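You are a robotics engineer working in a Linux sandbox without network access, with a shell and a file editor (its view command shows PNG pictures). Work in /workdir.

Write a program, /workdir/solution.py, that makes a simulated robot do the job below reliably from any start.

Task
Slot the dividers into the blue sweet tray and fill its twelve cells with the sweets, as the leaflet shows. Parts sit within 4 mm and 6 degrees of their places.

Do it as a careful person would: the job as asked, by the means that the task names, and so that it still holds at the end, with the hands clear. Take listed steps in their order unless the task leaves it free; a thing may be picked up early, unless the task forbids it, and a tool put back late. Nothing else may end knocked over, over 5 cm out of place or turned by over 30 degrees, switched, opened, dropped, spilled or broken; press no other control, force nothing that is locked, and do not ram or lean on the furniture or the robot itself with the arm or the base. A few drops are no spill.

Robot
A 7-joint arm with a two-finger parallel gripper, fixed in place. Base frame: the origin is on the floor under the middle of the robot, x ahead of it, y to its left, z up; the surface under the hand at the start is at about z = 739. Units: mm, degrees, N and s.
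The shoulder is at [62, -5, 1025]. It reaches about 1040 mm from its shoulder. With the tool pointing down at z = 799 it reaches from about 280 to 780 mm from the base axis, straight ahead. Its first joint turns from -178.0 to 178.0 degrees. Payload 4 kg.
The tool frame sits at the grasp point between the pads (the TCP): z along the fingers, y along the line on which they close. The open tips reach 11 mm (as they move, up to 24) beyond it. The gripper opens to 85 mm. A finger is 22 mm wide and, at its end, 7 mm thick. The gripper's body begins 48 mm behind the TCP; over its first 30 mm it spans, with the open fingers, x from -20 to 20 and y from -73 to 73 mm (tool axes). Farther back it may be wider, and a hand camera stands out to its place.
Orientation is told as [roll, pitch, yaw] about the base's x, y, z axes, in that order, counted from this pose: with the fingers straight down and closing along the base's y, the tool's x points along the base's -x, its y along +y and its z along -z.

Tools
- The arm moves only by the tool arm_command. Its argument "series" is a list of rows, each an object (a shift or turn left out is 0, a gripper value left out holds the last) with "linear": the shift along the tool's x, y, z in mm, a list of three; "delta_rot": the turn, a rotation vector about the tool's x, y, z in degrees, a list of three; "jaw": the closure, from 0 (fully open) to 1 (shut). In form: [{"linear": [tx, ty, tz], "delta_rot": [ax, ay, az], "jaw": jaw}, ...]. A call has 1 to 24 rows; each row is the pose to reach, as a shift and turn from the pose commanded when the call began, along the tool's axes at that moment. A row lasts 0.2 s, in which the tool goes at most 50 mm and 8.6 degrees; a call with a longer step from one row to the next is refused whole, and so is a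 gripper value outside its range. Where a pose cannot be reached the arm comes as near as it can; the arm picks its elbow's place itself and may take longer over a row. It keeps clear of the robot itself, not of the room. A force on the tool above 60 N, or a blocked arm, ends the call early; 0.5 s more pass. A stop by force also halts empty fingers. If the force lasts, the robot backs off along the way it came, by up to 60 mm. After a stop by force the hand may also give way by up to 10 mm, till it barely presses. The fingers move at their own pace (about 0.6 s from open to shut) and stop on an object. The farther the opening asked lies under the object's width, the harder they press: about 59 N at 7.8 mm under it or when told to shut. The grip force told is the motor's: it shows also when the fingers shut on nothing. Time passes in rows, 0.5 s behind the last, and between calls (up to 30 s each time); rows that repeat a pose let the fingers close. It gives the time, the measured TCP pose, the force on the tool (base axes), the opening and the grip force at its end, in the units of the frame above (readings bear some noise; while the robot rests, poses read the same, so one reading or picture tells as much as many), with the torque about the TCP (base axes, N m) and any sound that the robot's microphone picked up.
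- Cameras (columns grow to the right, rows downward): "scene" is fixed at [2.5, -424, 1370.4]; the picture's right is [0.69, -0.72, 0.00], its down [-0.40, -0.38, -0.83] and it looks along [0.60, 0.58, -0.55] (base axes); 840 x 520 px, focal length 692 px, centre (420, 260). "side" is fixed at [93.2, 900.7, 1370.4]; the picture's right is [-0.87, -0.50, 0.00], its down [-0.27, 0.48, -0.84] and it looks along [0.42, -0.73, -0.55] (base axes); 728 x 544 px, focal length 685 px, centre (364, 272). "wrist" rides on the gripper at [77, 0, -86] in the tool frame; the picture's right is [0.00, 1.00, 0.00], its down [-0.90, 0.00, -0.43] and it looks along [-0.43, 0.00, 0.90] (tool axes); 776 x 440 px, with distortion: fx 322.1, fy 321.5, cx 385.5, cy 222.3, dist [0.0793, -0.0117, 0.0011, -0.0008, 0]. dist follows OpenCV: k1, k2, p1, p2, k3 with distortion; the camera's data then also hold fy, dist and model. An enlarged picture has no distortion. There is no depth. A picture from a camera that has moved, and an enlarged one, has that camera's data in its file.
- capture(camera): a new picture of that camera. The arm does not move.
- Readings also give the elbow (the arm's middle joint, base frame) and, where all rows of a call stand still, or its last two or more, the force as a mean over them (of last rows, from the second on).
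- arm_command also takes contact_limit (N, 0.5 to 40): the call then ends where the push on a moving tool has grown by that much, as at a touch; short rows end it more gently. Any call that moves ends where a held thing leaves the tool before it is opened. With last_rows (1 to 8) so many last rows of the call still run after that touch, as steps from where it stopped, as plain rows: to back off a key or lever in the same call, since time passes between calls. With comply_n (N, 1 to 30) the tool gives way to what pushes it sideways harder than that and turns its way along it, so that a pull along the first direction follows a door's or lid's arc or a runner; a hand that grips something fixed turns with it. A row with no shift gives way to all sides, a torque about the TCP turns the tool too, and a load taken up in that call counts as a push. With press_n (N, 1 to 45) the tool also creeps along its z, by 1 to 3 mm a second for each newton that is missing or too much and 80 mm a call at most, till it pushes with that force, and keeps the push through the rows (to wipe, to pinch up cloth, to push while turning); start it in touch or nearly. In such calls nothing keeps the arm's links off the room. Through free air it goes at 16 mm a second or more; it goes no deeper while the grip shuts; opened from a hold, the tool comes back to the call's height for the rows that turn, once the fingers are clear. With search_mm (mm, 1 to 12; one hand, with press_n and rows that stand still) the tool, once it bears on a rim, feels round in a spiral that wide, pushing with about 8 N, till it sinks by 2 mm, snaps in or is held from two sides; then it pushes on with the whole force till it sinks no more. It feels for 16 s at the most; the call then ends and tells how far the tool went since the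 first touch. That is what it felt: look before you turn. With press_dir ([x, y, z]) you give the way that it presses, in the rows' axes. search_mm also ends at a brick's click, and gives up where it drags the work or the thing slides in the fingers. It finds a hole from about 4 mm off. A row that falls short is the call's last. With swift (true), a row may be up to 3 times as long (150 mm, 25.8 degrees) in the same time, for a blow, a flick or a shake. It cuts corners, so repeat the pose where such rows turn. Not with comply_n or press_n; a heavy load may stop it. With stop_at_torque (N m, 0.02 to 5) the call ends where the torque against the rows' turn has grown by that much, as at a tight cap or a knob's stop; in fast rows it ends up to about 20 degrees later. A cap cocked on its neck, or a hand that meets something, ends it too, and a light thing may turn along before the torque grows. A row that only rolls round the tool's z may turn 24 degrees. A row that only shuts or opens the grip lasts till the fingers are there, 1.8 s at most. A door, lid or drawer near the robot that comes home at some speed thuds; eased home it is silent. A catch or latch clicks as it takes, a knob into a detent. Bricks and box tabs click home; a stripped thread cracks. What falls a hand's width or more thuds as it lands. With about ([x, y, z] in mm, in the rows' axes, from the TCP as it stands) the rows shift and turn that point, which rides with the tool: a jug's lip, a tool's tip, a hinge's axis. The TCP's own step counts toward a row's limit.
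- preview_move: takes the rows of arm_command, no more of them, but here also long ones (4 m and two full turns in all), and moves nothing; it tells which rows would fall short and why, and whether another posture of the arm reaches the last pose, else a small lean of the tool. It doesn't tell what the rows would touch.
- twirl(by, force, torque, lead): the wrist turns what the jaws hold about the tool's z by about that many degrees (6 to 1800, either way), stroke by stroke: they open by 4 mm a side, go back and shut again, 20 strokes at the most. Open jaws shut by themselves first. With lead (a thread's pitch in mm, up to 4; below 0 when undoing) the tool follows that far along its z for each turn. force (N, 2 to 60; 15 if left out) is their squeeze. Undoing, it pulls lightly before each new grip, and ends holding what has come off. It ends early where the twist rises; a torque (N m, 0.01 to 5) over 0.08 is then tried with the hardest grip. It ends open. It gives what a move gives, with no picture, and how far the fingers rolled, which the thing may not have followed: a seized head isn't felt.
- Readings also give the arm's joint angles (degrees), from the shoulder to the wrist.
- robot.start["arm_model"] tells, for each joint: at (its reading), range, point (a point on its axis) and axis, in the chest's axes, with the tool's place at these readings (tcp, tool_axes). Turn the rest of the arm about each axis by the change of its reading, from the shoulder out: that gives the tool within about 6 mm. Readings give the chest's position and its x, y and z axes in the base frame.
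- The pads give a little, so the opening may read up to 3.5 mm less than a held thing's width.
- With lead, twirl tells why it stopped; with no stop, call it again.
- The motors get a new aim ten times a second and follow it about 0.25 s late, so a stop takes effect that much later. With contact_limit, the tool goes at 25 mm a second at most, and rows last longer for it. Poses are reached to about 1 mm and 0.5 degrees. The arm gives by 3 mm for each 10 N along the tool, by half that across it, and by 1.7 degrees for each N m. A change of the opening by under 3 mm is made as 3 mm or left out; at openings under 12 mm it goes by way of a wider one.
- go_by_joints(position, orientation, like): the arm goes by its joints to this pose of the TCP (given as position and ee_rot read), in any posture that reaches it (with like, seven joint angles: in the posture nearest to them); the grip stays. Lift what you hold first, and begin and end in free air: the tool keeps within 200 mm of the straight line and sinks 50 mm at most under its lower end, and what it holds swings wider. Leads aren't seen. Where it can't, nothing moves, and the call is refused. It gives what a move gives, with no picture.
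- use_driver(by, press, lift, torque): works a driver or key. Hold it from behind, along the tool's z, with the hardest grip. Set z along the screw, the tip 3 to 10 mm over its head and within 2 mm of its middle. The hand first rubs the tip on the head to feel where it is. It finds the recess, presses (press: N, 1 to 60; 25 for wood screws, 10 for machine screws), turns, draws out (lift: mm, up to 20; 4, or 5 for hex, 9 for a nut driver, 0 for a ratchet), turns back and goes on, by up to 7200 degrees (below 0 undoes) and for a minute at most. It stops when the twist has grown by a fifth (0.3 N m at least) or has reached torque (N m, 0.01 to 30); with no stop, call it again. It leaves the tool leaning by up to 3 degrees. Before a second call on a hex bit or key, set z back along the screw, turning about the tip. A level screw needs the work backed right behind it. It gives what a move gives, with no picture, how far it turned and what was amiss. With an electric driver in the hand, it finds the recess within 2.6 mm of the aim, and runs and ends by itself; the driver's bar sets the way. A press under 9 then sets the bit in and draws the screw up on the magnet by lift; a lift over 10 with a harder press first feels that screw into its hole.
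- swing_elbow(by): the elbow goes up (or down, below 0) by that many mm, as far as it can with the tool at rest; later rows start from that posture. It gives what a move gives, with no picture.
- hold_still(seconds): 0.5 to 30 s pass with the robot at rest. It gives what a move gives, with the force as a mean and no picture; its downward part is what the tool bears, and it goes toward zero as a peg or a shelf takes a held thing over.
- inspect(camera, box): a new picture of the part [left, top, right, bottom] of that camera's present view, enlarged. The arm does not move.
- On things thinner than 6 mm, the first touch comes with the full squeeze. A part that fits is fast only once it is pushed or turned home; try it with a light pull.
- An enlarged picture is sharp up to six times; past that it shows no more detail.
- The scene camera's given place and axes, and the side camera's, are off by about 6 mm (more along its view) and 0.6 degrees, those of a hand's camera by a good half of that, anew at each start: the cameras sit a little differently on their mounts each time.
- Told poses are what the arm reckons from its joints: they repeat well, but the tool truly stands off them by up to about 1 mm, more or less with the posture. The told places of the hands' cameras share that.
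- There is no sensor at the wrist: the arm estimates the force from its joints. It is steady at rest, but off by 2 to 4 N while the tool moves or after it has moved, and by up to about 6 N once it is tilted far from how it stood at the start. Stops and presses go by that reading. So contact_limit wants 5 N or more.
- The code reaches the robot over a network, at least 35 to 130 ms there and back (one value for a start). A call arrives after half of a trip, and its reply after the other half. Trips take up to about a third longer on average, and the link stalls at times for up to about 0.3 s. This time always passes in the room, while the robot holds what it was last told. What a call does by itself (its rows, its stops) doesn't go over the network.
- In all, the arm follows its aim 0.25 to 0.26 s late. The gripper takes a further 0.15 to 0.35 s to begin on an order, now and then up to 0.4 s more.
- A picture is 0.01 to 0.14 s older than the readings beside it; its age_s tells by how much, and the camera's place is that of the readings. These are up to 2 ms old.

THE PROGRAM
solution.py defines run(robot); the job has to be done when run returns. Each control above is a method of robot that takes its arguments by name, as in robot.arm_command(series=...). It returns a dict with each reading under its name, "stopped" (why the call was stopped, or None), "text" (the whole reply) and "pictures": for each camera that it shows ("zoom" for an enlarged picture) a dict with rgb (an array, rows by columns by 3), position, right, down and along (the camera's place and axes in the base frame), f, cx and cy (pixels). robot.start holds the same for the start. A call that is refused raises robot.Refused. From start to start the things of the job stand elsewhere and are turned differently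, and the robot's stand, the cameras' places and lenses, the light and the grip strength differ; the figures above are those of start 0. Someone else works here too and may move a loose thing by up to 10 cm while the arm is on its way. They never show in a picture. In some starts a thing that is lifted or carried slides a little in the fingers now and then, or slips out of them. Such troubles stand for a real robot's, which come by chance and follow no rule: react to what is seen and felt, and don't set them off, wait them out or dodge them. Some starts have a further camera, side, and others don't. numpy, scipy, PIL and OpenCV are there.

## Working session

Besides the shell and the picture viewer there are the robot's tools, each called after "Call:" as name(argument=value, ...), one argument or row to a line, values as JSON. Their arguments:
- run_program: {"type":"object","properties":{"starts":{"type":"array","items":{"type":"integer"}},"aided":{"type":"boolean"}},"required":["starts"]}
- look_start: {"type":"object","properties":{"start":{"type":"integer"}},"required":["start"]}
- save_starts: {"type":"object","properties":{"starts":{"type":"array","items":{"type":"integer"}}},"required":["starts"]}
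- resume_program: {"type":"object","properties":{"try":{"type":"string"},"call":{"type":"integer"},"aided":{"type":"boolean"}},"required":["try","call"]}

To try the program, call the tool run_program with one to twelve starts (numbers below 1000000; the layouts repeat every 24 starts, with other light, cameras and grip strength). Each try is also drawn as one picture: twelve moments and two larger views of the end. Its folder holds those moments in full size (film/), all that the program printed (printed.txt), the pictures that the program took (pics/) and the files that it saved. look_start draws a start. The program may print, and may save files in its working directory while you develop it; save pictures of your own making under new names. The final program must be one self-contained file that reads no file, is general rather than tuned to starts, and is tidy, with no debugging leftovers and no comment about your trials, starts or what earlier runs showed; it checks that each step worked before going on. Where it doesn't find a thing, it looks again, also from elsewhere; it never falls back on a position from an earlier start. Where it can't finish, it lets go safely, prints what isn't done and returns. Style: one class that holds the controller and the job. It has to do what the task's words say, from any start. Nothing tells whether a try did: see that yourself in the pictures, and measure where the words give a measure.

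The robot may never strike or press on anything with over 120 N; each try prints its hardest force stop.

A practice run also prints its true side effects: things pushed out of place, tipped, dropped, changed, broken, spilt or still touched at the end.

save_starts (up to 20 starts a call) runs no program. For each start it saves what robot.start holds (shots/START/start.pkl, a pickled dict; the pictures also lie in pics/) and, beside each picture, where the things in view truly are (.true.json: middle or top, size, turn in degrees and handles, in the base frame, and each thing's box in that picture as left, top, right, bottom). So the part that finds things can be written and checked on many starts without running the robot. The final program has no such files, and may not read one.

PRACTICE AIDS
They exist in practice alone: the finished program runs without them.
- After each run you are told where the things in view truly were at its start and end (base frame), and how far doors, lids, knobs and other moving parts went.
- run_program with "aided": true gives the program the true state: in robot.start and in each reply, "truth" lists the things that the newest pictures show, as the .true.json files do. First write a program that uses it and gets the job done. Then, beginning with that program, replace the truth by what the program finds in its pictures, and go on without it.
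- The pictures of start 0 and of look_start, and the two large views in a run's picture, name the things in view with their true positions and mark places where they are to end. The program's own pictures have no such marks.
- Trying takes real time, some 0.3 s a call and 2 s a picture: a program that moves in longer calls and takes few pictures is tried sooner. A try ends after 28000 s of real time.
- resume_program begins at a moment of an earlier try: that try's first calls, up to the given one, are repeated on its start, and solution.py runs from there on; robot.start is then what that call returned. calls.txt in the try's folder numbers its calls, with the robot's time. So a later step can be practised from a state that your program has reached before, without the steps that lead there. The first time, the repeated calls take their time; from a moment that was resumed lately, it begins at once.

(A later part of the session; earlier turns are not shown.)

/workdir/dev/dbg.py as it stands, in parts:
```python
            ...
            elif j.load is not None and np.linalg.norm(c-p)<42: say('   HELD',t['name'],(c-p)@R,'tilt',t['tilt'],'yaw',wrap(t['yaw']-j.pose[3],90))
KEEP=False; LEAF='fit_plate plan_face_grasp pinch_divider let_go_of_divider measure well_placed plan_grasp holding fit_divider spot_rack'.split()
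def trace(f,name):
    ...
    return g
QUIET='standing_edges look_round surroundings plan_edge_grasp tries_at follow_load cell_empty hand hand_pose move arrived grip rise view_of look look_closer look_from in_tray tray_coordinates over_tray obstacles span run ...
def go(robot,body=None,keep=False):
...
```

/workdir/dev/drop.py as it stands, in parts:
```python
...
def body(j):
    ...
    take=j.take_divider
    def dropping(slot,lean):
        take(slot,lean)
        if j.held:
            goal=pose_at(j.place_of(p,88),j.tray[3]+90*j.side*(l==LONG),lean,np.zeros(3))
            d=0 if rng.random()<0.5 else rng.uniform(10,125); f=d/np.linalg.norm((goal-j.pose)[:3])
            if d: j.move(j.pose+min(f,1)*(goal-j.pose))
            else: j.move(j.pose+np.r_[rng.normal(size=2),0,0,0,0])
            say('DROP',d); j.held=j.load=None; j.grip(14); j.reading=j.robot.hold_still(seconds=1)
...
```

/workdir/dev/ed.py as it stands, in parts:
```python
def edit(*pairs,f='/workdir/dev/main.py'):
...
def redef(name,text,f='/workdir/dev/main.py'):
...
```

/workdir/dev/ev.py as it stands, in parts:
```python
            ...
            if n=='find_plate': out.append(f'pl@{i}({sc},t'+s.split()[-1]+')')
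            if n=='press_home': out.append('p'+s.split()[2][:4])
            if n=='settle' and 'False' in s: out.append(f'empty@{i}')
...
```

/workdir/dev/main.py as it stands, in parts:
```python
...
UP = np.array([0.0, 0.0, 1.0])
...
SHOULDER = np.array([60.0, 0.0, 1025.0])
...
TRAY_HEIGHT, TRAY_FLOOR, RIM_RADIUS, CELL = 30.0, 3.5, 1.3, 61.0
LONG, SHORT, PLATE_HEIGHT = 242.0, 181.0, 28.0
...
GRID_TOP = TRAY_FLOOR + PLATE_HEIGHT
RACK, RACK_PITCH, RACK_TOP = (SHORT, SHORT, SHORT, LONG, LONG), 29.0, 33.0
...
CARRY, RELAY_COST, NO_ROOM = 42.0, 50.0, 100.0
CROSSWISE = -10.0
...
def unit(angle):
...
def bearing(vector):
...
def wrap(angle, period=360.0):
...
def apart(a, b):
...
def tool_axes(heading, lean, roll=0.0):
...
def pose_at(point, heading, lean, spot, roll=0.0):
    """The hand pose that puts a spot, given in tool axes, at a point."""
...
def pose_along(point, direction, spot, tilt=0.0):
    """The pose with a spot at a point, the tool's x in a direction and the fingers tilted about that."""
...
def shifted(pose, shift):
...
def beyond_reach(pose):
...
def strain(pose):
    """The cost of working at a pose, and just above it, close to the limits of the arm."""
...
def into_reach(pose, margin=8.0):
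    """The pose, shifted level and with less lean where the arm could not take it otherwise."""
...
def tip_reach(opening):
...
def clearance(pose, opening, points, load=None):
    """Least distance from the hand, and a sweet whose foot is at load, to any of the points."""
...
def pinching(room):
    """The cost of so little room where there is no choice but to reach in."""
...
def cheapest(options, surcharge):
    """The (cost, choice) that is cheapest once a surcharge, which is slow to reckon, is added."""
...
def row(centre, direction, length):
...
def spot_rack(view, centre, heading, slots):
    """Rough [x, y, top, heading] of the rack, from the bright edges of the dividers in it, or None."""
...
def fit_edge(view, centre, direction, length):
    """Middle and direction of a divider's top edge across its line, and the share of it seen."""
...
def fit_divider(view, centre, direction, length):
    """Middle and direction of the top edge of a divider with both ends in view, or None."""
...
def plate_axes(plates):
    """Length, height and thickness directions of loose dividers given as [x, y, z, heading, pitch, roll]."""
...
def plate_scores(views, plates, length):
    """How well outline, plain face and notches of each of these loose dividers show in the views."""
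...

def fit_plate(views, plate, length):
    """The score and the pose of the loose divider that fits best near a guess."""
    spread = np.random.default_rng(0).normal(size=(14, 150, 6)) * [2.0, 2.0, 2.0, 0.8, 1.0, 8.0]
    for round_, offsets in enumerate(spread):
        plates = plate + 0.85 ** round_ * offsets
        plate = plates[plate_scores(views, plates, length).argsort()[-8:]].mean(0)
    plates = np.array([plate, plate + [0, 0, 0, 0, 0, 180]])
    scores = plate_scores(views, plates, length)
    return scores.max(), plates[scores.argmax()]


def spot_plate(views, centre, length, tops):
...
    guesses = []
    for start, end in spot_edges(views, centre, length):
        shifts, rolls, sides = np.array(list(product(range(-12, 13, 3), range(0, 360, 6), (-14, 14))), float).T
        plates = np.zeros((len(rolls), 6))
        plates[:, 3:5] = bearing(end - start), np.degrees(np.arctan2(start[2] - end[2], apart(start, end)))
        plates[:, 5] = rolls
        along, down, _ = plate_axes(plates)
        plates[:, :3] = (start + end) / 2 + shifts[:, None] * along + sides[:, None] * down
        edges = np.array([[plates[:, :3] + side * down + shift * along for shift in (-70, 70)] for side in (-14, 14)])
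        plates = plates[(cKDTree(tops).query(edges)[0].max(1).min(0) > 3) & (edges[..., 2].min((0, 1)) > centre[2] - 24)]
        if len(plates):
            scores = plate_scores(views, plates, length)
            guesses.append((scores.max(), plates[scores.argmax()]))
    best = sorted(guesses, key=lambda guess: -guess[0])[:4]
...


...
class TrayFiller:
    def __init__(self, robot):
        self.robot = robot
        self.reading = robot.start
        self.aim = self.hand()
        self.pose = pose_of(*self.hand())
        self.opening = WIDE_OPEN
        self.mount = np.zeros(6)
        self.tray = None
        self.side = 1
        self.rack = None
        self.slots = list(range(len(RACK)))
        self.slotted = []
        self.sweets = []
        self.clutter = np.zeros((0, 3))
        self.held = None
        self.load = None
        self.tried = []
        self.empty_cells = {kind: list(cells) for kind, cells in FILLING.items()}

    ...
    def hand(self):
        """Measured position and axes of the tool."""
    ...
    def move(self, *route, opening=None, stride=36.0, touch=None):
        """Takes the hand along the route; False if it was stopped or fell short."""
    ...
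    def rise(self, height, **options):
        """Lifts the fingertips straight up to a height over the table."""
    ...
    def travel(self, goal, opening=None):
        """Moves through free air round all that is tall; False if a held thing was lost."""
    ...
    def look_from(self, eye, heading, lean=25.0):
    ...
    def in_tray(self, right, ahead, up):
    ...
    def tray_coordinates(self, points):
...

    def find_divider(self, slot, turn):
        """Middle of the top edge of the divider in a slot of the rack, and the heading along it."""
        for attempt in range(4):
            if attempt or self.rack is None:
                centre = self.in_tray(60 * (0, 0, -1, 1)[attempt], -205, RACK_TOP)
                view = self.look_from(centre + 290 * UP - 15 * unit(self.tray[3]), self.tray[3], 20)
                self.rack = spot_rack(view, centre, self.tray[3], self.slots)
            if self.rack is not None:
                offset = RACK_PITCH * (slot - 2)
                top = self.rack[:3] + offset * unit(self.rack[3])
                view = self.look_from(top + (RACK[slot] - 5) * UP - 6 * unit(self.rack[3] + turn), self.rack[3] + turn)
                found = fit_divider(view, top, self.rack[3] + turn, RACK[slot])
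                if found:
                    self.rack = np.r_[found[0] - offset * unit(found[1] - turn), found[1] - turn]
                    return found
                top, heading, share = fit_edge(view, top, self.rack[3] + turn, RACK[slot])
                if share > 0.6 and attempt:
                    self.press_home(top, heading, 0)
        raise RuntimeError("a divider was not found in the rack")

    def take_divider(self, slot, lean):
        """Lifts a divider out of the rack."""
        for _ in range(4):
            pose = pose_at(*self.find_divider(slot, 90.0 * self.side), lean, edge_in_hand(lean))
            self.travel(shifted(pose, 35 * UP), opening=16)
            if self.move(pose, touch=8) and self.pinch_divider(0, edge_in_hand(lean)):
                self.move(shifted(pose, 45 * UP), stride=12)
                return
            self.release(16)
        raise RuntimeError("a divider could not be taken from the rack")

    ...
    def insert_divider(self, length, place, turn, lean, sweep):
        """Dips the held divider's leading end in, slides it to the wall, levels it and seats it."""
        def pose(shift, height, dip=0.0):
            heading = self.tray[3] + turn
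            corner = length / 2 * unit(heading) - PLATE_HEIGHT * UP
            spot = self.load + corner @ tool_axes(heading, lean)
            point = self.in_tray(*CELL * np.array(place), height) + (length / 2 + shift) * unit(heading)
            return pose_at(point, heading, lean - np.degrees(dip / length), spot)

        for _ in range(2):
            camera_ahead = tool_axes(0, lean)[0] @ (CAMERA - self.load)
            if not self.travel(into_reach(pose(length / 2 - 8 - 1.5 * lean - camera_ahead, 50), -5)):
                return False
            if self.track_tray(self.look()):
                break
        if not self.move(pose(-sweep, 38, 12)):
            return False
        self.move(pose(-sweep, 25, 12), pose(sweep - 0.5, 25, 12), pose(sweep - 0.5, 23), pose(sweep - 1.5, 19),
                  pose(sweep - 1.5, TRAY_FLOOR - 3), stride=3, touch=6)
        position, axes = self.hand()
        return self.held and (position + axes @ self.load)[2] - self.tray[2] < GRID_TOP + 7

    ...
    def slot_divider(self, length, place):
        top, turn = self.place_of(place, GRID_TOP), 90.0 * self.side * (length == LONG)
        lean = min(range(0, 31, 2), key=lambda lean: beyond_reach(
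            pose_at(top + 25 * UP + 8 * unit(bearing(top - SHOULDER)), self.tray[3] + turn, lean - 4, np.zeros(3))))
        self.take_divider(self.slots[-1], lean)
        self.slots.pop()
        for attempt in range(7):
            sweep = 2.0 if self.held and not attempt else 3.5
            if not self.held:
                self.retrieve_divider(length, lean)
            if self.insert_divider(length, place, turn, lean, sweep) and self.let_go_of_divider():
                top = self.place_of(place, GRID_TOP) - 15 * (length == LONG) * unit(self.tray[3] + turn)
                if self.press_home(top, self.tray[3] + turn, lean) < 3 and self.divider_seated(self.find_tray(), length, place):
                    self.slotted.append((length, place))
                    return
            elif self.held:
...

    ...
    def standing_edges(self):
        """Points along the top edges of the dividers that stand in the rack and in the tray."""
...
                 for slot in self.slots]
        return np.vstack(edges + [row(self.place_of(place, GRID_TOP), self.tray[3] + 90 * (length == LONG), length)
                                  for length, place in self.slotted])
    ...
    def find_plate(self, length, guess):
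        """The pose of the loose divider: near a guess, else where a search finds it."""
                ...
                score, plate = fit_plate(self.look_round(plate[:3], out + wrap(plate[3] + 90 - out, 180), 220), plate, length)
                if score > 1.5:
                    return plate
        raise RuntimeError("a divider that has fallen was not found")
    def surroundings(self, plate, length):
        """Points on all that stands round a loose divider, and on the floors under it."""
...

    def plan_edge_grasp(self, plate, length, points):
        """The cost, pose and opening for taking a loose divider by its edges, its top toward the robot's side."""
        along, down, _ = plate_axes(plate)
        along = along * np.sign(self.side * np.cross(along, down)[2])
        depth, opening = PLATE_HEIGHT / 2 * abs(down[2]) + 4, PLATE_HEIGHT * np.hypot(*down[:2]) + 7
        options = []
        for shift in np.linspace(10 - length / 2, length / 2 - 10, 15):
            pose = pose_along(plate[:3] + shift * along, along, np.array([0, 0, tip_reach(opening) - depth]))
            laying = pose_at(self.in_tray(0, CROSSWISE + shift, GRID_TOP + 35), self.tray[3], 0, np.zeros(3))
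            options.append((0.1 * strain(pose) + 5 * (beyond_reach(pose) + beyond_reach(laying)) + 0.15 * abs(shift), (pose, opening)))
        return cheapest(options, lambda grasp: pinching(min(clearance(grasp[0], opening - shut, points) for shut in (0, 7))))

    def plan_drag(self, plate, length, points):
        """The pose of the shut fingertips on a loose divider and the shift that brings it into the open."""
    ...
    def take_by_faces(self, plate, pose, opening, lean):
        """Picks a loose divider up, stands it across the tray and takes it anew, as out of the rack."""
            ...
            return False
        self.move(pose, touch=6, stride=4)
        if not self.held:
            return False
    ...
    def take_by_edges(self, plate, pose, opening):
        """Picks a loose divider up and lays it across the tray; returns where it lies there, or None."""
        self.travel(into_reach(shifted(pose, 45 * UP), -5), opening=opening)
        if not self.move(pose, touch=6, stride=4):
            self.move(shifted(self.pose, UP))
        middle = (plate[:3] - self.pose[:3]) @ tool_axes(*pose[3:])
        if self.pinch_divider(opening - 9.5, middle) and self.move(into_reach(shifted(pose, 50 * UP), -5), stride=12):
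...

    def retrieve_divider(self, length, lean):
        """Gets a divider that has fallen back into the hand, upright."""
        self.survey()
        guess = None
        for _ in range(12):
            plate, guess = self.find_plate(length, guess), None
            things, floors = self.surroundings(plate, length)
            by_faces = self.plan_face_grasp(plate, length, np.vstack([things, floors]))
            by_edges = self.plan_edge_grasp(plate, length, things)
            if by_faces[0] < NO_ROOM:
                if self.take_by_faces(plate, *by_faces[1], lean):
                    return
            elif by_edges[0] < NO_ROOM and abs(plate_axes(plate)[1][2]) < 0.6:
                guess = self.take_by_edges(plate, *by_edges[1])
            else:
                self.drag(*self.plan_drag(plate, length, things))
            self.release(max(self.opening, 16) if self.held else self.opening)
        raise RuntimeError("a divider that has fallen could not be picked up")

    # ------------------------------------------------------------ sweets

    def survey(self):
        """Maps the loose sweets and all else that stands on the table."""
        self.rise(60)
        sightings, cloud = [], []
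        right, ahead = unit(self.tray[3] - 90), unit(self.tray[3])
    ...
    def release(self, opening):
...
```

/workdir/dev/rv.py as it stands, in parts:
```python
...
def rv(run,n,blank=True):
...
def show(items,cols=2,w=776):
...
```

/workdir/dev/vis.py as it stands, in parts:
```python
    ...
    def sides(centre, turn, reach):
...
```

```bash
cd /workdir && dev/L 030 19 300 328 | grep -v arm; dev/L 030 23 421 430 | sed 's/ j \[.*\]//'; cat > dev/tr.py <<'EOF'
from rv import *
d=rv(sys.argv[1],int(sys.argv[2]))[1]; j=TrayFiller.__new__(TrayFiller); j.tray=d['tray']
for t in d['truth']:
    if 'divider' in t['name']: print(t['name'][:5],j.tray_coordinates(np.array(t['centre'])).round(1),round(wrap(t['yaw']-j.tray[3]+90,180),1),t['tilt'])
EOF
```

```text
 #194 cap
 #196 cap
 > spot_plate (view view view) [442.4 420.2 754.2] 181.0 <426>
 < spot_plate [417. 341.6 765.6 -5.8 1.5 358.5]
 #199 cap
 #201 cap
 #203 cap
 < fit_plate (1.48 [414.1 342.1 766.1 -5.2 -0.1 362.3])
 #205 cap
 #207 cap
 #209 cap
 > spot_plate (view view view) [438.7 540.1 754.2] 181.0 <426>
 < spot_plate [466.9 602.1 752.6 2. 1. 90.3]
 #211 cap
 #213 cap
 #215 cap
 < fit_plate (2 [466.8 601.8 752.8 1.8 0.5 90.1])
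 < find_plate [466.8 601.8 752.8 1.8 0.5 90.1] tray [30.1 30.8 18.6] err [31.8 0.8 0.8] -0.178 tilt 0
 < find_plate [615.3 35.9 767.8 -13.5 -1.2 -2.7] tray [13.1 -69.8 32.9] err [-58.7 13.9 -0.2] -0.462 tilt 90
 < plan_face_grasp (13.3 ([611.9 23.6 794.3 -12.2 1.8 47.5] 48.9))
 > take_by_faces [615.3 35.9 767.8 -13.5 -1.2 -2.7] [611.9 23.6 794.3 -12.2 1.8 47.5] 48.9 0
 #281 arm 22 [609. 11.9 879.9] F [0.3 -0.5 0.5] op 49.3 0 
 #282 arm 22 [612.3 23.8 794.3] F [2. 0.2 0.3] op 49.3 0 
 #283 arm 1 [612.4 23.6 794.6] F [2.1 0.2 0.3] op 0 59.3 
 < holding False load None
 < pinch_divider False
 < take_by_faces False
 #284 arm 1 [612.4 23.6 794.6] F [2.1 0.2 0.2] op 0 59.4 
```

```bash
cd /workdir/dev && python tr.py 030_start19 199; python tr.py 030_start23 276; python -c "
from rv import *
show([('030_start19',199),('030_start19',201),('030_start19',203),('030_start23',276)],2,640)"
```

```text
long  [ -1.7 -31.1  17.8] 0.2 0
long  [-1.8 30.9 17.8] 0.2 0
short [ -35.2 -269.1   18.8] -6.8 0
short [ -32.3 -240.2   18.8] -6.8 0
short [ -28.4 -211.3   18.8] -6.8 0
long  [13.  -9.5 33.1] -89.7 90
long  [-0.6 30.4 19.1] 0.3 0
short [  14.9 -255.8   20.1] 2.3 0
short [  14.  -226.2   20.1] 2.3 0
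short [  12.4 -197.8   20.1] 2.3 0
```

View /workdir/dev/a.png

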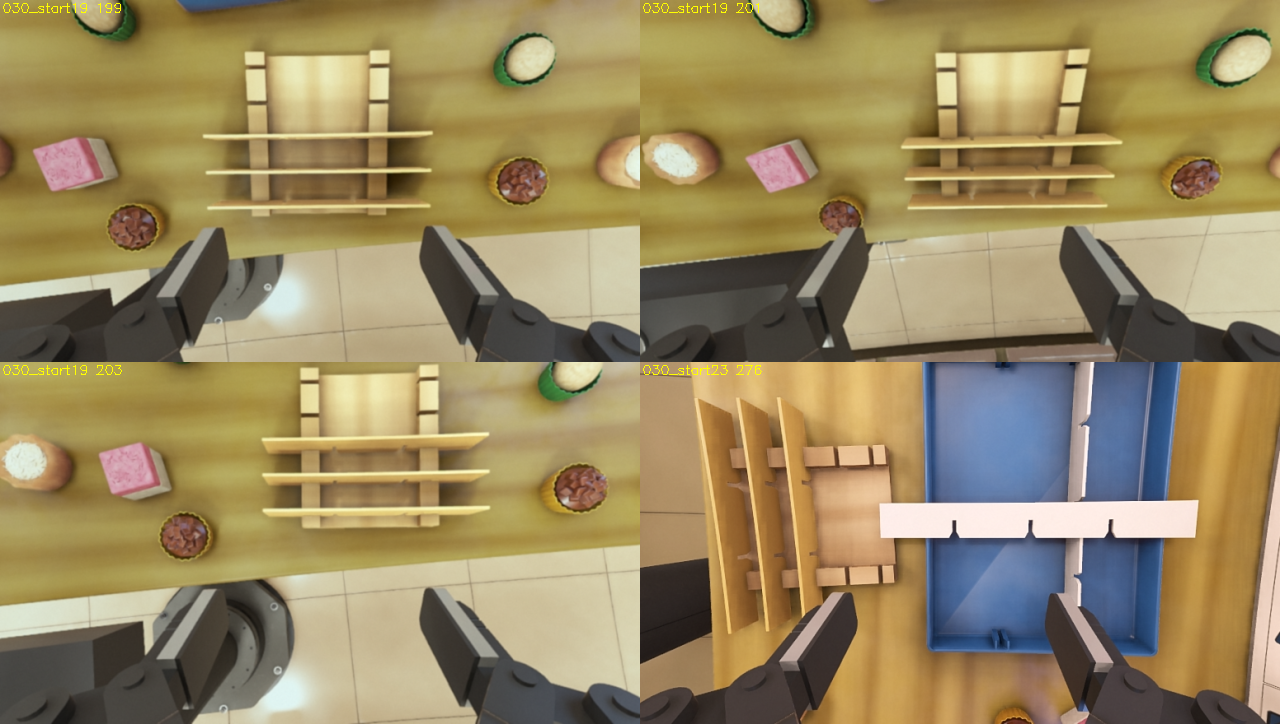

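```bash
cd /workdir/dev && cat > e3.py <<'EOF'
from ed import *
redef('find_divider','''
    def sight_divider(self, slot):
        """Middle of the top edge of the divider in a slot of the rack and the heading along it, or None."""
        top, heading = self.in_rack(slot), self.rack[3] + 90 * self.side
        view = self.look_from(top + (RACK[slot] - 5) * UP - 6 * unit(heading), heading)
        return fit_divider(view, top, heading, RACK[slot])

    def in_rack(self, slot):
        return self.rack[:3] + RACK_PITCH * (slot - 2) * unit(self.rack[3])

    def find_divider(self, slot):
        for attempt in range(5):
            if attempt or self.rack is None:
                centre = self.in_tray(60 * (0, 0, -1, 1, 0)[attempt], -205, RACK_TOP)
                view = self.look_from(centre + 290 * UP - 15 * (1 + attempt) * unit(self.tray[3]), self.tray[3], 20)
                self.rack = spot_rack(view, centre, self.tray[3], range(slot + 1))
            found = self.rack is not None and self.sight_divider(slot)
            if found:
                self.rack[3] = found[1] - 90 * self.side
                self.rack[:3] += found[0] - self.in_rack(slot)
                return found
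        raise RuntimeError("a divider was not found in the rack")

    def back_in_rack(self, slot):
        """Whether a divider that has fallen stands in its slot again, as seen from two sides."""
        found = self.sight_divider(slot)
        if found is None:
            return False
        view = self.look_from(found[0] + 230 * UP + 75 * unit(self.rack[3]), self.rack[3], 5)
        top, heading, share = fit_edge(view, *found, RACK[slot])
        return share > 0.6 and apart(top, found[0]) < 1.3 and abs(heading - found[1]) < 0.6
''')
edit('self.find_divider(slot, 90.0 * self.side)','self.find_divider(slot)',
'''        self.move(pose(-sweep, 25, 12), pose(sweep - 0.5, 25, 12), pose(sweep - 0.5, 23), pose(sweep - 1.5, 19),
                  pose(sweep - 1.5, TRAY_FLOOR - 3), stride=3, touch=6)
''','''        self.move(pose(-sweep, 25, 12), pose(sweep - 0.5, 25, 12), stride=3, touch=6)
        reached = (self.pose - pose(0, 25, 12))[:3]
        if reached[2] > 2.5 or not self.held:
            return False
        shift = reached @ unit(self.tray[3] + turn)
        self.move(pose(shift, 23), pose(shift - 1, 19), pose(shift - 1, TRAY_FLOOR - 3), stride=3, touch=6)
''',
'''        self.take_divider(self.slots[-1], lean)
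        self.slots.pop()
''','''        self.slot -= 1
        self.take_divider(lean)
''',
'        self.slots = list(range(len(RACK)))\n','        self.slot = len(RACK)\n',
'''        edges = [row(self.rack[:3] + RACK_PITCH * (slot - 2) * unit(self.rack[3]), self.rack[3] + 90, RACK[slot])
                 for slot in self.slots]
''','''        edges = [row(self.in_rack(slot), self.rack[3] + 90, RACK[slot]) for slot in range(self.slot)]
''',
'def take_divider(self, slot, lean):','def take_divider(self, lean):','self.find_divider(slot)','self.find_divider(self.slot)',
'''                if score > 1.5:
''','''                if score > 1.5 and unaccounted(plate[None], self.standing_edges()):
''',
'''        edges = np.array([[plates[:, :3] + side * down + shift * along for shift in (-70, 70)] for side in (-14, 14)])
        plates = plates[(cKDTree(tops).query(edges)[0].max(1).min(0) > 3) & (edges[..., 2].min((0, 1)) > centre[2] - 24)]
''','''        lowest = plates[:, 2] - 14 * np.abs(down[:, 2]) - 70 * np.abs(along[:, 2])
        plates = plates[unaccounted(plates, tops) & (lowest > centre[2] - 24)]
''',
'''def spot_plate(views''','''def unaccounted(plates, tops):
    """Which of these loose dividers share no edge with the standing ones, whose top edges are given as points."""
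    along, down, _ = plate_axes(plates)
    edges = np.array([[plates[:, :3] + side * down + shift * along for shift in (-50, 50)] for side in (-14, 14)])
    return cKDTree(tops).query(edges)[0].max(1).min(0) > 4.5


def spot_plate(views''',
'''    best = sorted(guesses, key=lambda guess: -guess[0])[:4]
    return max((fit_plate(views, plate, length) for _, plate in best), key=lambda fit: fit[0], default=(0, None))[1]
''','''    fits = [fit_plate(views, plate, length) for _, plate in sorted(guesses, key=lambda guess: -guess[0])[:5]]
    return max((fit for fit in fits if unaccounted(fit[1][None], tops)), key=lambda fit: fit[0], default=(0, None))[1]
''','"""The pose of the likeliest loose divider or None; tops are points along those that are accounted for."""','"""The pose of the likeliest loose divider round a point, or None."""')
redef('fit_plate','''
def fit_plate(views, plate, length):
    """The score and the pose of the loose divider that fits best near a guess, or farther along its length."""
    spread = np.random.default_rng(0).normal(size=(16, 150, 6)) * [2.0, 2.0, 2.0, 0.8, 1.0, 8.0]
    for count, offsets in enumerate(spread):
        plates = plate + 0.87 ** count * offsets
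        plate = plates[plate_scores(views, plates, length).argsort()[-8:]].mean(0)
        if count % 6 == 3:
            plates = plate + [[*shift * plate_axes(plate)[0], 0, 0, flip] for shift in range(-70, 71, 2) for flip in (0, 180)]
            scores = plate_scores(views, plates, length)
            plate = plates[scores.argmax()]
    return scores.max(), plate
''')
redef('plan_face_grasp','''
    def off_centre(self, shift):
        """The cost of holding a divider so far ahead of its middle while it is put across the tray."""
        pose = pose_at(self.in_tray(0, CROSSWISE + shift, GRID_TOP + 35), self.tray[3], 0, np.zeros(3))
        return 5 * beyond_reach(pose) + 0.15 * abs(shift)

    def plan_face_grasp(self, plate, length, points):
        """The cost, pose and opening for taking a loose divider by its faces, which tips it up on its lower edge."""
        along, down, _ = plate_axes(plate)
        options = []
        for end, shift, tilt in product((-1, 1), np.arange(10 - length / 2, length / 2 - 9, 10), np.linspace(-57, 57, 13)):
            foot = plate[:3] + shift * end * along + PLATE_HEIGHT / 2 * down
            pose = pose_along(foot, end * along, np.array([0, 0, PLATE_HEIGHT + 10]), tilt)
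            _, across, ahead = tool_axes(*pose[3:]).T
            tip = np.degrees(np.arctan2(down @ across, down @ ahead))
            if abs(tip) < 5 or (abs(tip) < 42 and ahead[2] < down[2]):
                grasp = shifted(pose, np.clip(tip / 15, -2, 2) * across), 13 + 2 * PLATE_HEIGHT * abs(down @ across)
                options.append((strain(pose) + 0.2 * abs(tip) + 0.1 * abs(tilt) + self.off_centre(shift), grasp))
        return cheapest(options, lambda grasp: pinching(
            min(clearance(shifted(grasp[0], -back * tool_axes(*grasp[0][3:])[:, 2]), grasp[1], points) for back in (0, 16))))
''')
redef('plan_edge_grasp','''
    def plan_edge_grasp(self, plate, length, points):
        """The cost, pose and opening for taking a loose divider by its edges, its top toward the robot's side."""
        along, down, _ = plate_axes(plate)
        along = along * np.sign(self.side * np.cross(along, down)[2])
        depth, opening = PLATE_HEIGHT / 2 * abs(down[2]) + 4, PLATE_HEIGHT * np.hypot(*down[:2]) + 7
        options = []
        for shift in np.linspace(10 - length / 2, length / 2 - 10, 15) if abs(down[2]) < 0.6 else ():
            pose = pose_along(plate[:3] + shift * along, along, np.array([0, 0, tip_reach(opening) - depth]))
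            options.append((0.1 * strain(pose) + 5 * beyond_reach(pose) + self.off_centre(shift), (pose, opening)))
        return cheapest(options, lambda grasp: pinching(min(clearance(grasp[0], opening - shut, points) for shut in (0, 9))))
''')
redef('plan_drag','''
    def plan_push(self, plate, length, things, floors):
        """The first and last pose of the shut fingers that push a loose divider lengthwise till an end is free."""
        along, down, _ = plate_axes(plate)
        out = bearing(plate[:3] - SHOULDER)
        options = []
        for end, way in product((-1, 1), (26, 40, 60)):
            moved = shifted(plate, end * way * along)
            cost = min(self.plan_edge_grasp(moved, length, things)[0],
                       self.plan_face_grasp(moved, length, np.vstack([things, floors]))[0])
            for aside in (0, -4, 4):
                point = plate[:3] - end * (length / 2 + 13) * along + aside * down - 3 * UP
                first = pose_at(point, out + wrap(plate[3] + 90 - out, 180), 0, np.array([0, 0, tip_reach(0)]))
                options.append((cost + 0.3 * way + strain(first), (first, shifted(first, end * way * along))))
        return cheapest(options, lambda poses: pinching(min(clearance(pose, 0, things) for pose in np.linspace(*poses, 5))))[1]
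''')
redef('drag','''
    def push(self, first, last):
        self.travel(into_reach(shifted(first, 45 * UP), -5), opening=0)
        if not self.move(first, touch=6, stride=4):
            self.move(shifted(self.pose, 0.3 * UP))
        self.move(self.pose + last - first, touch=8, stride=4)
''')
redef('retrieve_divider','''
    def retrieve_divider(self, length, lean):
        """Picks up a divider that has fallen, so that it hangs upright in the hand."""
        self.rise(50)
        if self.back_in_rack(self.slot):
            self.take_divider(lean)
            return
        self.survey()
        guess = None
        for _ in range(12):
            plate, guess = self.find_plate(length, guess), None
            things, floors = self.surroundings(plate, length)
            by_faces = self.plan_face_grasp(plate, length, np.vstack([things, floors]))
            by_edges = self.plan_edge_grasp(plate, length, things)
            if by_faces[0] < min(by_edges[0] + 25, NO_ROOM):
                if self.take_by_faces(plate, *by_faces[1], lean):
                    return
            elif by_edges[0] < NO_ROOM:
                guess = self.take_by_edges(plate, *by_edges[1])
            else:
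                self.push(*self.plan_push(plate, length, things, floors))
                guess = plate
            self.release(max(self.opening + 9, 16) if self.held else self.opening)
        raise RuntimeError("a divider that has fallen could not be picked up")
''')
edit('            if self.insert_divider(length, place, turn, lean, sweep) and','            if self.held and self.insert_divider(length, place, turn, lean, sweep) and',
'''        if not self.move(first, touch=6, stride=4):
            self.move(shifted(self.pose, 0.3 * UP))
''','''        self.move(first, touch=6, stride=4)
''',
'''        if not self.move(pose, touch=6, stride=4):
            self.move(shifted(self.pose, UP))
''','''        self.move(pose, touch=6, stride=4)
''')
edit("LEAF='fit_plate plan_face_grasp","LEAF='fit_plate","QUIET='standing_edges","QUIET='in_rack off_centre plan_face_grasp sight_divider standing_edges",f='dbg.py')
s=open('ev.py').read().replace("'drag'","'push'").replace("['push']))","['push'],['take_by_faces']))").replace("            if n=='press_home'","            if n=='back_in_rack': out.append('rack'+s.split()[2][0])\n            if n=='press_home'"); open('ev.py','w').write(s)
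EOF
python e3.py; cat > t_pl2.py <<'EOF'
from rv import *
import re
from multiprocessing import Pool
def cases(d):
    caps=[]; o=[]; n=0
    for l in open(d+'/log.txt'):
        m=re.search(r'#(\d+) capture',l)
        if m: caps.append(int(m[1]))
        if '> slot_divider' in l: n=0; L=float(l.split()[2])
        if '< spot_plate' in l and n<2: o.append((d.split('/')[-1],len(caps),L)); n+=1
    return [(r,caps[i-3:i+3],L) for r,i,L in o]
def one(c):
    run,ns,L=c; cv2.setNumThreads(1); V=[rv(run,n)[0] for n in ns]; d=rv(run,ns[0])[1]; j=TrayFiller.__new__(TrayFiller); j.tray=d['tray']
    T=[t for t in d['truth'] if 'divider' in t['name']]; F=[t for t in T if t['tilt']>3]
    if not F: return ''
    t=F[0]; tops=np.vstack([row(np.r_[x['centre'][:2],x['foot_top_z'][1]],float(x['yaw']),x['size'][0]) for x in T if x is not t]); t0=time.time()
    c=np.r_[V[0]['eye'][:2],j.tray[2]+20]; p=spot_plate(V[:3],c,L,tops); s,q=fit_plate(V[3:],p,L)
    return f"{run} {ns[0]} {plate_scores(V[:3],p[None],L)} {p[:3]-t['centre']} | {s:.2f} {q[:3]-t['centre']} {wrap(q[3]-t['yaw'],180):.1f} {q[4:]} {t['tilt']} {time.time()-t0:.0f}s"
C=sum([cases(r) for a in sys.argv[1:] for r in sorted(glob.glob(f'/workdir/runs/{a}*'))],[])
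for r in Pool(2).imap(one,C):
    if r: print(r)
EOF
python t_pl2.py 030_
```

```text
030_start19 487 [2.33] [ 0.22 -0.1   0.45] | 2.55 [-0.18 -0.15  0.85] -0.1 [ -0.36 181.51] 90 7s
030_start19 575 [2.08] [0.51 0.22 0.82] | 2.45 [0.09 0.04 0.57] 0.0 [ -0.39 182.41] 90 7s
030_start20 53 [2.16] [1.36 0.44 0.46] | 2.21 [1.46 0.59 0.6 ] -0.1 [  0.05 189.06] 90 6s
030_start20 73 [2.35] [0.96 0.5  0.41] | 2.46 [0.89 0.5  0.31] 0.0 [ -0.06 184.63] 90 7s
030_start23 54 [1.94] [-0.2   0.03  0.39] | 2.11 [-0.08  0.37  0.79] 0.3 [  5.99 270.26] 6 6s
030_start23 73 [1.91] [0.09 0.15 0.51] | 2.11 [0.74 0.53 1.38] 0.2 [  5.91 269.6 ] 6 7s
030_start23 206 [1.55] [ 0.07  0.25 -1.31] | 2.69 [0.19 0.02 0.69] 0.1 [-1.04  0.09] 90 6s
030_start23 463 [1.45] [ 0.13 -0.5   2.09] | 2.54 [ 0.34 -0.31  0.16] -0.1 [ 0.12 -0.6 ] 90 6s
030_start4 51 [1.92] [ 0.3  -0.72  1.2 ] | 1.82 [ 0.85 -0.46  0.43] -0.6 [  0.25 155.82] 110 6s
030_start4 70 [2.17] [ 0.42 -0.5   1.12] | 2.07 [ 0.22 -0.28  1.35] -0.5 [ -0.34 177.34] 90 6s
030_start4 320 [2.19] [ 0.15 -0.65  0.59] | 2.22 [ 0.06 -0.67  0.19] -0.5 [ -0.34 357.95] 90 6s
030_start4 406 [1.66] [1.02 0.94 1.37] | 1.59 [1.2  0.46 0.71] -0.1 [-0.07 -7.09] 90 6s
030_start4 425 [1.8] [14.48  9.37 -3.68] | 1.69 [15.01  9.42 -2.37] 0.1 [-0.14  3.27] 7 6s
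030_start4 623 [2.09] [ 0.56 -0.39  1.22] | 2.02 [ 0.81 -1.03  1.07] -0.8 [  1.15 182.47] 90 6s
```

```bash
cd /workdir/dev && sed -i 's/if score > 1.5 and unacc/if score > 1.35 and unacc/' main.py && python - <<'EOF'
from ed import *
edit("def dropping(slot,lean):\n        take(slot,lean)\n        if j.held:","done=set()\n    def dropping(lean):\n        take(lean)\n        if j.held and j.slot not in done:\n            done.add(j.slot)",f='drop.py')
EOF
cp drop.py ../solution.py
```

```text
(no output)
```

Call:
run_program(
  starts=[4,20,23,7,10,22],
  aided=true,
)

```text
start 4: the program ran to its end; ended at 677 s after 425 calls; force stops 0; side effects: none; picture: runs/031_start4/film.png
truly, at the start (base frame, mm): blue sweet tray middle [654.0, 291.0, 749.0], turned -62.0 degrees; long divider middle [500.0, 222.0, 753.0], turned -56.0 degrees; long divider middle [524.0, 238.0, 753.0], turned -56.0 degrees; short divider middle [427.0, 173.0, 753.0], turned -56.0 degrees; short divider middle [452.0, 190.0, 753.0], turned -56.0 degrees; short divider middle [476.0, 206.0, 753.0], turned -56.0 degrees; coconut tart middle [383.0, 497.0, 745.0], turned -155.0 degrees; coconut drop middle [559.0, 559.0, 748.0], turned 78.0 degrees; pink coconut square middle [579.0, 458.0, 748.0], turned -64.0 degrees; coconut tart middle [453.0, 539.0, 745.0], turned -12.0 degrees; pink coconut square middle [360.0, 366.0, 748.0], turned -93.0 degrees; tamarind ball middle [410.0, 422.0, 749.0], turned 114.0 degrees; tamarind ball middle [504.0, 64.0, 749.0], turned -79.0 degrees; pink coconut square middle [785.0, 113.0, 748.0], turned -154.0 degrees; coconut tart middle [861.0, 255.0, 745.0], turned 66.0 degrees; pink coconut square middle [669.0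, 7.0, 748.0], turned 104.0 degrees
truly, at the end (base frame, mm): blue sweet tray middle [655.0, 287.0, 749.0], turned -62.0 degrees; long divider middle [628.0, 274.0, 752.0], turned -62.0 degrees; long divider middle [683.0, 300.0, 752.0], turned -62.0 degrees; short divider middle [426.0, 173.0, 753.0], turned -57.0 degrees; short divider middle [450.0, 189.0, 753.0], turned -56.0 degrees; short divider middle [453.0, 212.0, 749.0], turned -56.0 degrees; coconut tart middle [383.0, 497.0, 745.0], turned -155.0 degrees; coconut drop middle [559.0, 559.0, 748.0], turned 78.0 degrees; pink coconut square middle [579.0, 458.0, 748.0], turned -64.0 degrees; coconut tart middle [453.0, 539.0, 745.0], turned -12.0 degrees; pink coconut square middle [360.0, 366.0, 748.0], turned -93.0 degrees; tamarind ball middle [410.0, 422.0, 749.0], turned 114.0 degrees; tamarind ball middle [504.0, 64.0, 749.0], turned -79.0 degrees; pink coconut square middle [785.0, 113.0, 748.0], turned -154.0 degrees; coconut tart middle [861.0, 255.0, 745.0], turned 66.0 degrees; pink coconut square middle [669.0, 7.0, 748.0], turned 104.0 degrees
  File "/workdir/dev/main.py", line 1147, in retrieve_divider
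    raise RuntimeError("a divider that has fallen could not be picked up")
RuntimeError: a divider that has fallen could not be picked up

real 618 cpu 86

start 20: the program ran to its end; ended at 666 s after 419 calls; force stops 0; side effects: none; picture: runs/031_start20/film.png
truly, at the start (base frame, mm): blue sweet tray middle [738.0, 155.0, 754.0], turned -102.0 degrees; long divider middle [563.0, 169.0, 758.0], turned -104.0 degrees; long divider middle [591.0, 161.0, 758.0], turned -104.0 degrees; short divider middle [479.0, 190.0, 758.0], turned -104.0 degrees; short divider middle [507.0, 183.0, 758.0], turned -104.0 degrees; short divider middle [535.0, 176.0, 758.0], turned -104.0 degrees; coconut tart middle [939.0, 294.0, 750.0], turned -44.0 degrees; coconut drop middle [625.0, 334.0, 753.0], turned -176.0 degrees; pink coconut square middle [533.0, 362.0, 752.0], turned 66.0 degrees; coconut tart middle [716.0, 373.0, 750.0], turned 169.0 degrees; pink coconut square middle [565.0, 463.0, 752.0], turned -32.0 degrees; tamarind ball middle [872.0, 347.0, 754.0], turned -39.0 degrees; tamarind ball middle [655.0, -3.0, 754.0], turned -172.0 degrees; pink coconut square middle [502.0, -42.0, 752.0], turned 43.0 degrees; coconut tart middle [767.0, -60.0, 750.0], turned -8.0 degrees; pink coconut square middle [700.0, -153.0, 752.0], turned -20.0 degrees
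truly, at the end (base frame, mm): blue sweet tray middle [744.0, 161.0, 754.0], turned -102.0 degrees; long divider middle [714.0, 167.0, 757.0], turned -102.0 degrees; long divider middle [774.0, 154.0, 757.0], turned 78.0 degrees; short divider middle [450.0, 212.0, 753.0], turned -89.0 degrees; short divider middle [744.0, 161.0, 757.0], turned 168.0 degrees; short divider middle [757.0, 221.0, 757.0], turned 168.0 degrees; coconut tart middle [939.0, 294.0, 750.0], turned -44.0 degrees; coconut drop middle [640.0, 415.0, 753.0], turned 176.0 degrees; pink coconut square middle [533.0, 362.0, 752.0], turned 66.0 degrees; coconut tart middle [716.0, 373.0, 750.0], turned 169.0 degrees; pink coconut square middle [565.0, 463.0, 752.0], turned -32.0 degrees; tamarind ball middle [872.0, 347.0, 754.0], turned -39.0 degrees; tamarind ball middle [655.0, -3.0, 754.0], turned -172.0 degrees; pink coconut square middle [502.0, -42.0, 752.0], turned 43.0 degrees; coconut tart middle [767.0, -60.0, 750.0], turned -8.0 degrees; pink coconut square middle [700.0, -153.0, 752.0], turned -20.0 degrees
push(*self.plan_push(plate, length, things, floors))
    ~~~~~~~~~^^^^^^^^^^^^^^^^^^^^^^^^^^^^^^^^^^^^^^^^^^^^^^^^
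TypeError: main.TrayFiller.push() argument after * must be an iterable, not NoneType

real 633 cpu 86

start 23: the program ran to its end; ended at 473 s after 281 calls; force stops 0; side effects: long divider1 is still touched; picture: runs/031_start23/film.png
truly, at the start (base frame, mm): blue sweet tray middle [686.0, 30.0, 751.0], turned -103.0 degrees; long divider middle [520.0, 61.0, 755.0], turned -101.0 degrees; long divider middle [549.0, 55.0, 755.0], turned -101.0 degrees; short divider middle [435.0, 77.0, 755.0], turned -101.0 degrees; short divider middle [463.0, 71.0, 755.0], turned -101.0 degrees; short divider middle [492.0, 66.0, 755.0], turned -101.0 degrees; coconut tart middle [623.0, 339.0, 747.0], turned -25.0 degrees; coconut drop middle [719.0, 209.0, 750.0], turned 90.0 degrees; pink coconut square middle [712.0, 292.0, 750.0], turned -164.0 degrees; coconut tart middle [556.0, 246.0, 747.0], turned -87.0 degrees; pink coconut square middle [918.0, 281.0, 750.0], turned 25.0 degrees; tamarind ball middle [638.0, 222.0, 751.0], turned 25.0 degrees; tamarind ball middle [660.0, -278.0, 751.0], turned -81.0 degrees; pink coconut square middle [689.0, -179.0, 750.0], turned -158.0 degrees; coconut tart middle [420.0, -95.0, 747.0], turned -2.0 degrees; pink coconut square middle [378.0, -183.0, 750.0], turned 23.0 degrees
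truly, at the end (base frame, mm): blue sweet tray middle [688.0, 44.0, 751.0], turned -102.0 degrees; long divider middle [520.0, 60.0, 755.0], turned -101.0 degrees; long divider middle [719.0, 38.0, 800.0], turned -102.0 degrees; short divider middle [434.0, 77.0, 755.0], turned -101.0 degrees; short divider middle [463.0, 71.0, 755.0], turned -101.0 degrees; short divider middle [491.0, 66.0, 755.0], turned -101.0 degrees; coconut tart middle [623.0, 339.0, 747.0], turned -25.0 degrees; coconut drop middle [719.0, 209.0, 750.0], turned 90.0 degrees; pink coconut square middle [712.0, 292.0, 750.0], turned -164.0 degrees; coconut tart middle [556.0, 246.0, 747.0], turned -87.0 degrees; pink coconut square middle [918.0, 281.0, 750.0], turned 25.0 degrees; tamarind ball middle [638.0, 222.0, 751.0], turned 25.0 degrees; tamarind ball middle [660.0, -278.0, 751.0], turned -81.0 degrees; pink coconut square middle [689.0, -179.0, 750.0], turned -158.0 degrees; coconut tart middle [420.0, -95.0, 747.0], turned -2.0 degrees; pink coconut square middle [378.0, -183.0, 750.0], turned 23.0 degrees
*a,**k)
           ~^^^^^^^^
  File "/workdir/dev/main.py", line 985, in slot_divider
    raise RuntimeError("a divider does not go into its slots")
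RuntimeError: a divider does not go into its slots

real 486 cpu 65

start 7: the program ran to its end; ended at 809 s after 477 calls; force stops 0; side effects: none; picture: runs/031_start7/film.png
truly, at the start (base frame, mm): blue sweet tray middle [689.0, 327.0, 753.0], turned -80.0 degrees; long divider middle [526.0, 297.0, 757.0], turned -68.0 degrees; long divider middle [553.0, 308.0, 757.0], turned -68.0 degrees; short divider middle [445.0, 265.0, 757.0], turned -68.0 degrees; short divider middle [472.0, 276.0, 757.0], turned -68.0 degrees; short divider middle [499.0, 286.0, 757.0], turned -68.0 degrees; coconut tart middle [451.0, 540.0, 749.0], turned -59.0 degrees; coconut drop middle [564.0, 509.0, 752.0], turned 48.0 degrees; pink coconut square middle [428.0, 421.0, 752.0], turned -121.0 degrees; coconut tart middle [842.0, 544.0, 749.0], turned 42.0 degrees; pink coconut square middle [648.0, 589.0, 752.0], turned 26.0 degrees; tamarind ball middle [672.0, 528.0, 753.0], turned -66.0 degrees; tamarind ball middle [616.0, 77.0, 753.0], turned 112.0 degrees; pink coconut square middle [785.0, 159.0, 752.0], turned -88.0 degrees; coconut tart middle [531.0, 100.0, 749.0], turned 177.0 degrees; pink coconut square middle [732.0, 54.0, 752.0], turned -68.0 degrees
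truly, at the end (base frame, mm): blue sweet tray middle [691.0, 320.0, 753.0], turned -80.0 degrees; long divider middle [660.0, 315.0, 756.0], turned -80.0 degrees; long divider middle [721.0, 325.0, 756.0], turned -80.0 degrees; short divider middle [434.0, 282.0, 757.0], turned -67.0 degrees; short divider middle [680.0, 380.0, 756.0], turned 10.0 degrees; short divider middle [686.0, 292.0, 772.0], turned 5.0 degrees; coconut tart middle [451.0, 540.0, 749.0], turned -59.0 degrees; coconut drop middle [564.0, 509.0, 752.0], turned 48.0 degrees; pink coconut square middle [423.0, 436.0, 752.0], turned -128.0 degrees; coconut tart middle [842.0, 544.0, 749.0], turned 42.0 degrees; pink coconut square middle [648.0, 589.0, 752.0], turned 26.0 degrees; tamarind ball middle [672.0, 528.0, 753.0], turned -66.0 degrees; tamarind ball middle [616.0, 77.0, 753.0], turned 112.0 degrees; pink coconut square middle [785.0, 159.0, 752.0], turned -88.0 degrees; coconut tart middle [531.0, 100.0, 749.0], turned 177.0 degrees; pink coconut square middle [732.0, 54.0, 752.0], turned -68.0 degrees
f(*a,**k)
           ~^^^^^^^^
  File "/workdir/dev/main.py", line 891, in find_divider
    raise RuntimeError("a divider was not found in the rack")
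RuntimeError: a divider was not found in the rack

real 765 cpu 121

start 10: the program ran to its end; ended at 671 s after 391 calls; force stops 0; side effects: none; picture: runs/031_start10/film.png
truly, at the start (base frame, mm): blue sweet tray middle [609.0, 359.0, 761.0], turned -86.0 degrees; long divider middle [440.0, 374.0, 765.0], turned -87.0 degrees; long divider middle [469.0, 376.0, 765.0], turned -87.0 degrees; short divider middle [353.0, 369.0, 765.0], turned -87.0 degrees; short divider middle [382.0, 371.0, 765.0], turned -87.0 degrees; short divider middle [411.0, 372.0, 765.0], turned -87.0 degrees; coconut tart middle [535.0, 633.0, 757.0], turned 3.0 degrees; coconut drop middle [427.0, 549.0, 760.0], turned 64.0 degrees; pink coconut square middle [579.0, 534.0, 760.0], turned -49.0 degrees; coconut tart middle [687.0, 548.0, 757.0], turned -93.0 degrees; pink coconut square middle [390.0, 631.0, 760.0], turned 37.0 degrees; tamarind ball middle [340.0, 548.0, 761.0], turned 161.0 degrees; tamarind ball middle [549.0, 72.0, 761.0], turned 124.0 degrees; pink coconut square middle [384.0, 207.0, 760.0], turned -152.0 degrees; coconut tart middle [480.0, 46.0, 757.0], turned -83.0 degrees; pink coconut square middle [636.0, 81.0, 760.0], turned -44.0 degrees
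truly, at the end (base frame, mm): blue sweet tray middle [618.0, 372.0, 761.0], turned -86.0 degrees; long divider middle [587.0, 370.0, 764.0], turned -86.0 degrees; long divider middle [648.0, 374.0, 764.0], turned 94.0 degrees; short divider middle [623.0, 312.0, 764.0], turned -176.0 degrees; short divider middle [618.0, 372.0, 764.0], turned -176.0 degrees; short divider middle [613.0, 433.0, 764.0], turned 4.0 degrees; coconut tart middle [535.0, 633.0, 757.0], turned 3.0 degrees; coconut drop middle [427.0, 549.0, 760.0], turned 64.0 degrees; pink coconut square middle [579.0, 534.0, 760.0], turned -49.0 degrees; coconut tart middle [687.0, 548.0, 757.0], turned -93.0 degrees; pink coconut square middle [390.0, 631.0, 760.0], turned 37.0 degrees; tamarind ball middle [340.0, 548.0, 761.0], turned 161.0 degrees; tamarind ball middle [549.0, 72.0, 761.0], turned 124.0 degrees; pink coconut square middle [384.0, 207.0, 760.0], turned -152.0 degrees; coconut tart middle [480.0, 46.0, 757.0], turned -83.0 degrees; pink coconut square middle [636.0, 81.0, 760.0], turned -44.0 degrees
real 639 cpu 71

start 22: the program ran to its end; ended at 112 s after 71 calls; force stops 0; side effects: none; picture: runs/031_start22/film.png
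truly, at the start (base frame, mm): blue sweet tray middle [602.0, 311.0, 758.0], turned -43.0 degrees; long divider middle [451.0, 223.0, 762.0], turned -34.0 degrees; long divider middle [468.0, 247.0, 762.0], turned -34.0 degrees; short divider middle [403.0, 151.0, 762.0], turned -34.0 degrees; short divider middle [419.0, 175.0, 762.0], turned -34.0 degrees; short divider middle [435.0, 199.0, 762.0], turned -34.0 degrees; coconut tart middle [261.0, 290.0, 754.0], turned 125.0 degrees; coconut drop middle [303.0, 349.0, 757.0], turned -125.0 degrees; pink coconut square middle [549.0, 609.0, 756.0], turned 154.0 degrees; coconut tart middle [400.0, 514.0, 754.0], turned -117.0 degrees; pink coconut square middle [482.0, 544.0, 756.0], turned -88.0 degrees; tamarind ball middle [430.0, 436.0, 758.0], turned -149.0 degrees; tamarind ball middle [747.0, 100.0, 758.0], turned -41.0 degrees; pink coconut square middle [822.0, 212.0, 756.0], turned -93.0 degrees; coconut tart middle [656.0, 10.0, 754.0], turned 48.0 degrees; pink coconut square middle [659.0, 129.0, 756.0], turned 25.0 degrees
truly, at the end (base frame, mm): blue sweet tray middle [602.0, 311.0, 758.0], turned -43.0 degrees; long divider middle [451.0, 223.0, 762.0], turned -34.0 degrees; long divider middle [480.0, 265.0, 757.0], turned -35.0 degrees; short divider middle [403.0, 151.0, 762.0], turned -34.0 degrees; short divider middle [419.0, 175.0, 762.0], turned -34.0 degrees; short divider middle [435.0, 199.0, 762.0], turned -34.0 degrees; coconut tart middle [261.0, 290.0, 754.0], turned 125.0 degrees; coconut drop middle [303.0, 349.0, 757.0], turned -125.0 degrees; pink coconut square middle [549.0, 609.0, 756.0], turned 154.0 degrees; coconut tart middle [400.0, 514.0, 754.0], turned -117.0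 degrees; pink coconut square middle [482.0, 544.0, 756.0], turned -88.0 degrees; tamarind ball middle [430.0, 436.0, 758.0], turned -149.0 degrees; tamarind ball middle [747.0, 100.0, 758.0], turned -41.0 degrees; pink coconut square middle [822.0, 212.0, 756.0], turned -93.0 degrees; coconut tart middle [656.0, 10.0, 754.0], turned 48.0 degrees; pink coconut square middle [659.0, 129.0, 756.0], turned 25.0 degrees
push(*self.plan_push(plate, length, things, floors))
    ~~~~~~~~~^^^^^^^^^^^^^^^^^^^^^^^^^^^^^^^^^^^^^^^^^^^^^^^^
TypeError: main.TrayFiller.push() argument after * must be an iterable, not NoneType

real 107 cpu 19
```

```bash
cd /workdir && python dev/ev.py 031
```

```text
start4 take_p |24 D0 rackF survey pl@92(2.06,t124) STOP[take_by_]@95 LEFT[lay_on_t]@101 edgesNO@104 pl@127(2.56,t96) edges pl@156(2.56,t90) faces p-0.1 |24 D68 rackF survey pl@272(1.87,t82) push pl@294(1.74,t90) edges pl@322(2.51,t90) faces p-0.0 |18 D0 rackF survey pl@439(1.49,t90) push pl@461(1.52,t90) push pl@483(1.47,t90) push pl@505(1.48,t90) push pl@527(1.58,t90) push pl@549(1.42,t90) push pl@571(1.49,t90) push pl@593(1.53,t90) push pl@615(1.57,t90) push pl@637(1.69,t90) push pl@659(1.64,t90) push pl@681(1.75,t90) push  a divider that has fallen could not be picked @709
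start7 take_p |24 D25 rackF survey pl@92(2.64,t49) faces p0.48 |24 D0 rackT p-0.2 |18 D0 rackF survey pl@277(1.98,t90) push pl@299(1.93,t90) push pl@321(2,t90) STOP[lay_on_t]@331 edges pl@349(2.06,t90) faces notin@375 notin@385 rackF survey pl@446(2.6,t90) facesNO@453 pl@476(2.54,t90) facesNO@484 pl@507(2.34,t90) STOP[take_by_]@510 edgesNO@514 pl@536(2.34,t90) STOP[take_by_]@540 edgesNO@544 pl@567(2.3,t90) STOP[take_by_]@570 edgesNO@574 pl@596(2.35,t90) STOP[take_by_]@600 edgesNO@604 pl@626(1.86,t90) facesNO@633 pl@656(2.18,t90) STOP[take_by_]@660 edgesNO@664 pl@704(2.43,t38) faces p-0.2 |18  a divider was not found in the rack@796
start10 take_p |24 D45 rackF survey pl@94(2.15,t90) push pl@116(2.14,t90) edges pl@144(2.63,t90) faces p0.33 |24 D107 rackF survey pl@262(1.85,t6) faces p0.42 |18 D75 rackF survey pl@380(2.24,t90) edges pl@409(2.51,t90) faces p0.12 |18 D63 rackF survey pl@526(1.67,t0) faces p0.22 |18 D0 rackT p0.02
start20 take_p |24 D0 rackF survey pl@95(2.19,t90) push pl@117(2.27,t90) push pl@139(2.32,t90) push pl@161(2.48,t90) push pl@183(2.58,t90) push pl@220(2.68,t91) edges pl@248(2.7,t90) faces p1.53 |24 D65 rackF survey pl@373(1.99,t1) faces p1.17 |18 D0 rackT p1.36 |18 D124 rackF survey pl@559(2.52,t76) faces p1.3 |18 D0 rackF survey pl@677(1.74,t179)
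start22 take_p |24 D0 rackF survey pl@102(2.04,t164)
start23 take_p |24 D64 rackF survey pl@94(2.08,t6) faces notin@121 notin@132 rackF survey pl@193(2.71,t90) faces notin@220 notin@231 rackF survey pl@291(2.7,t90) faces notin@318 notin@329 rackF survey pl@390(2.71,t90) faces notin@417  a divider does not go into its slots@431
```

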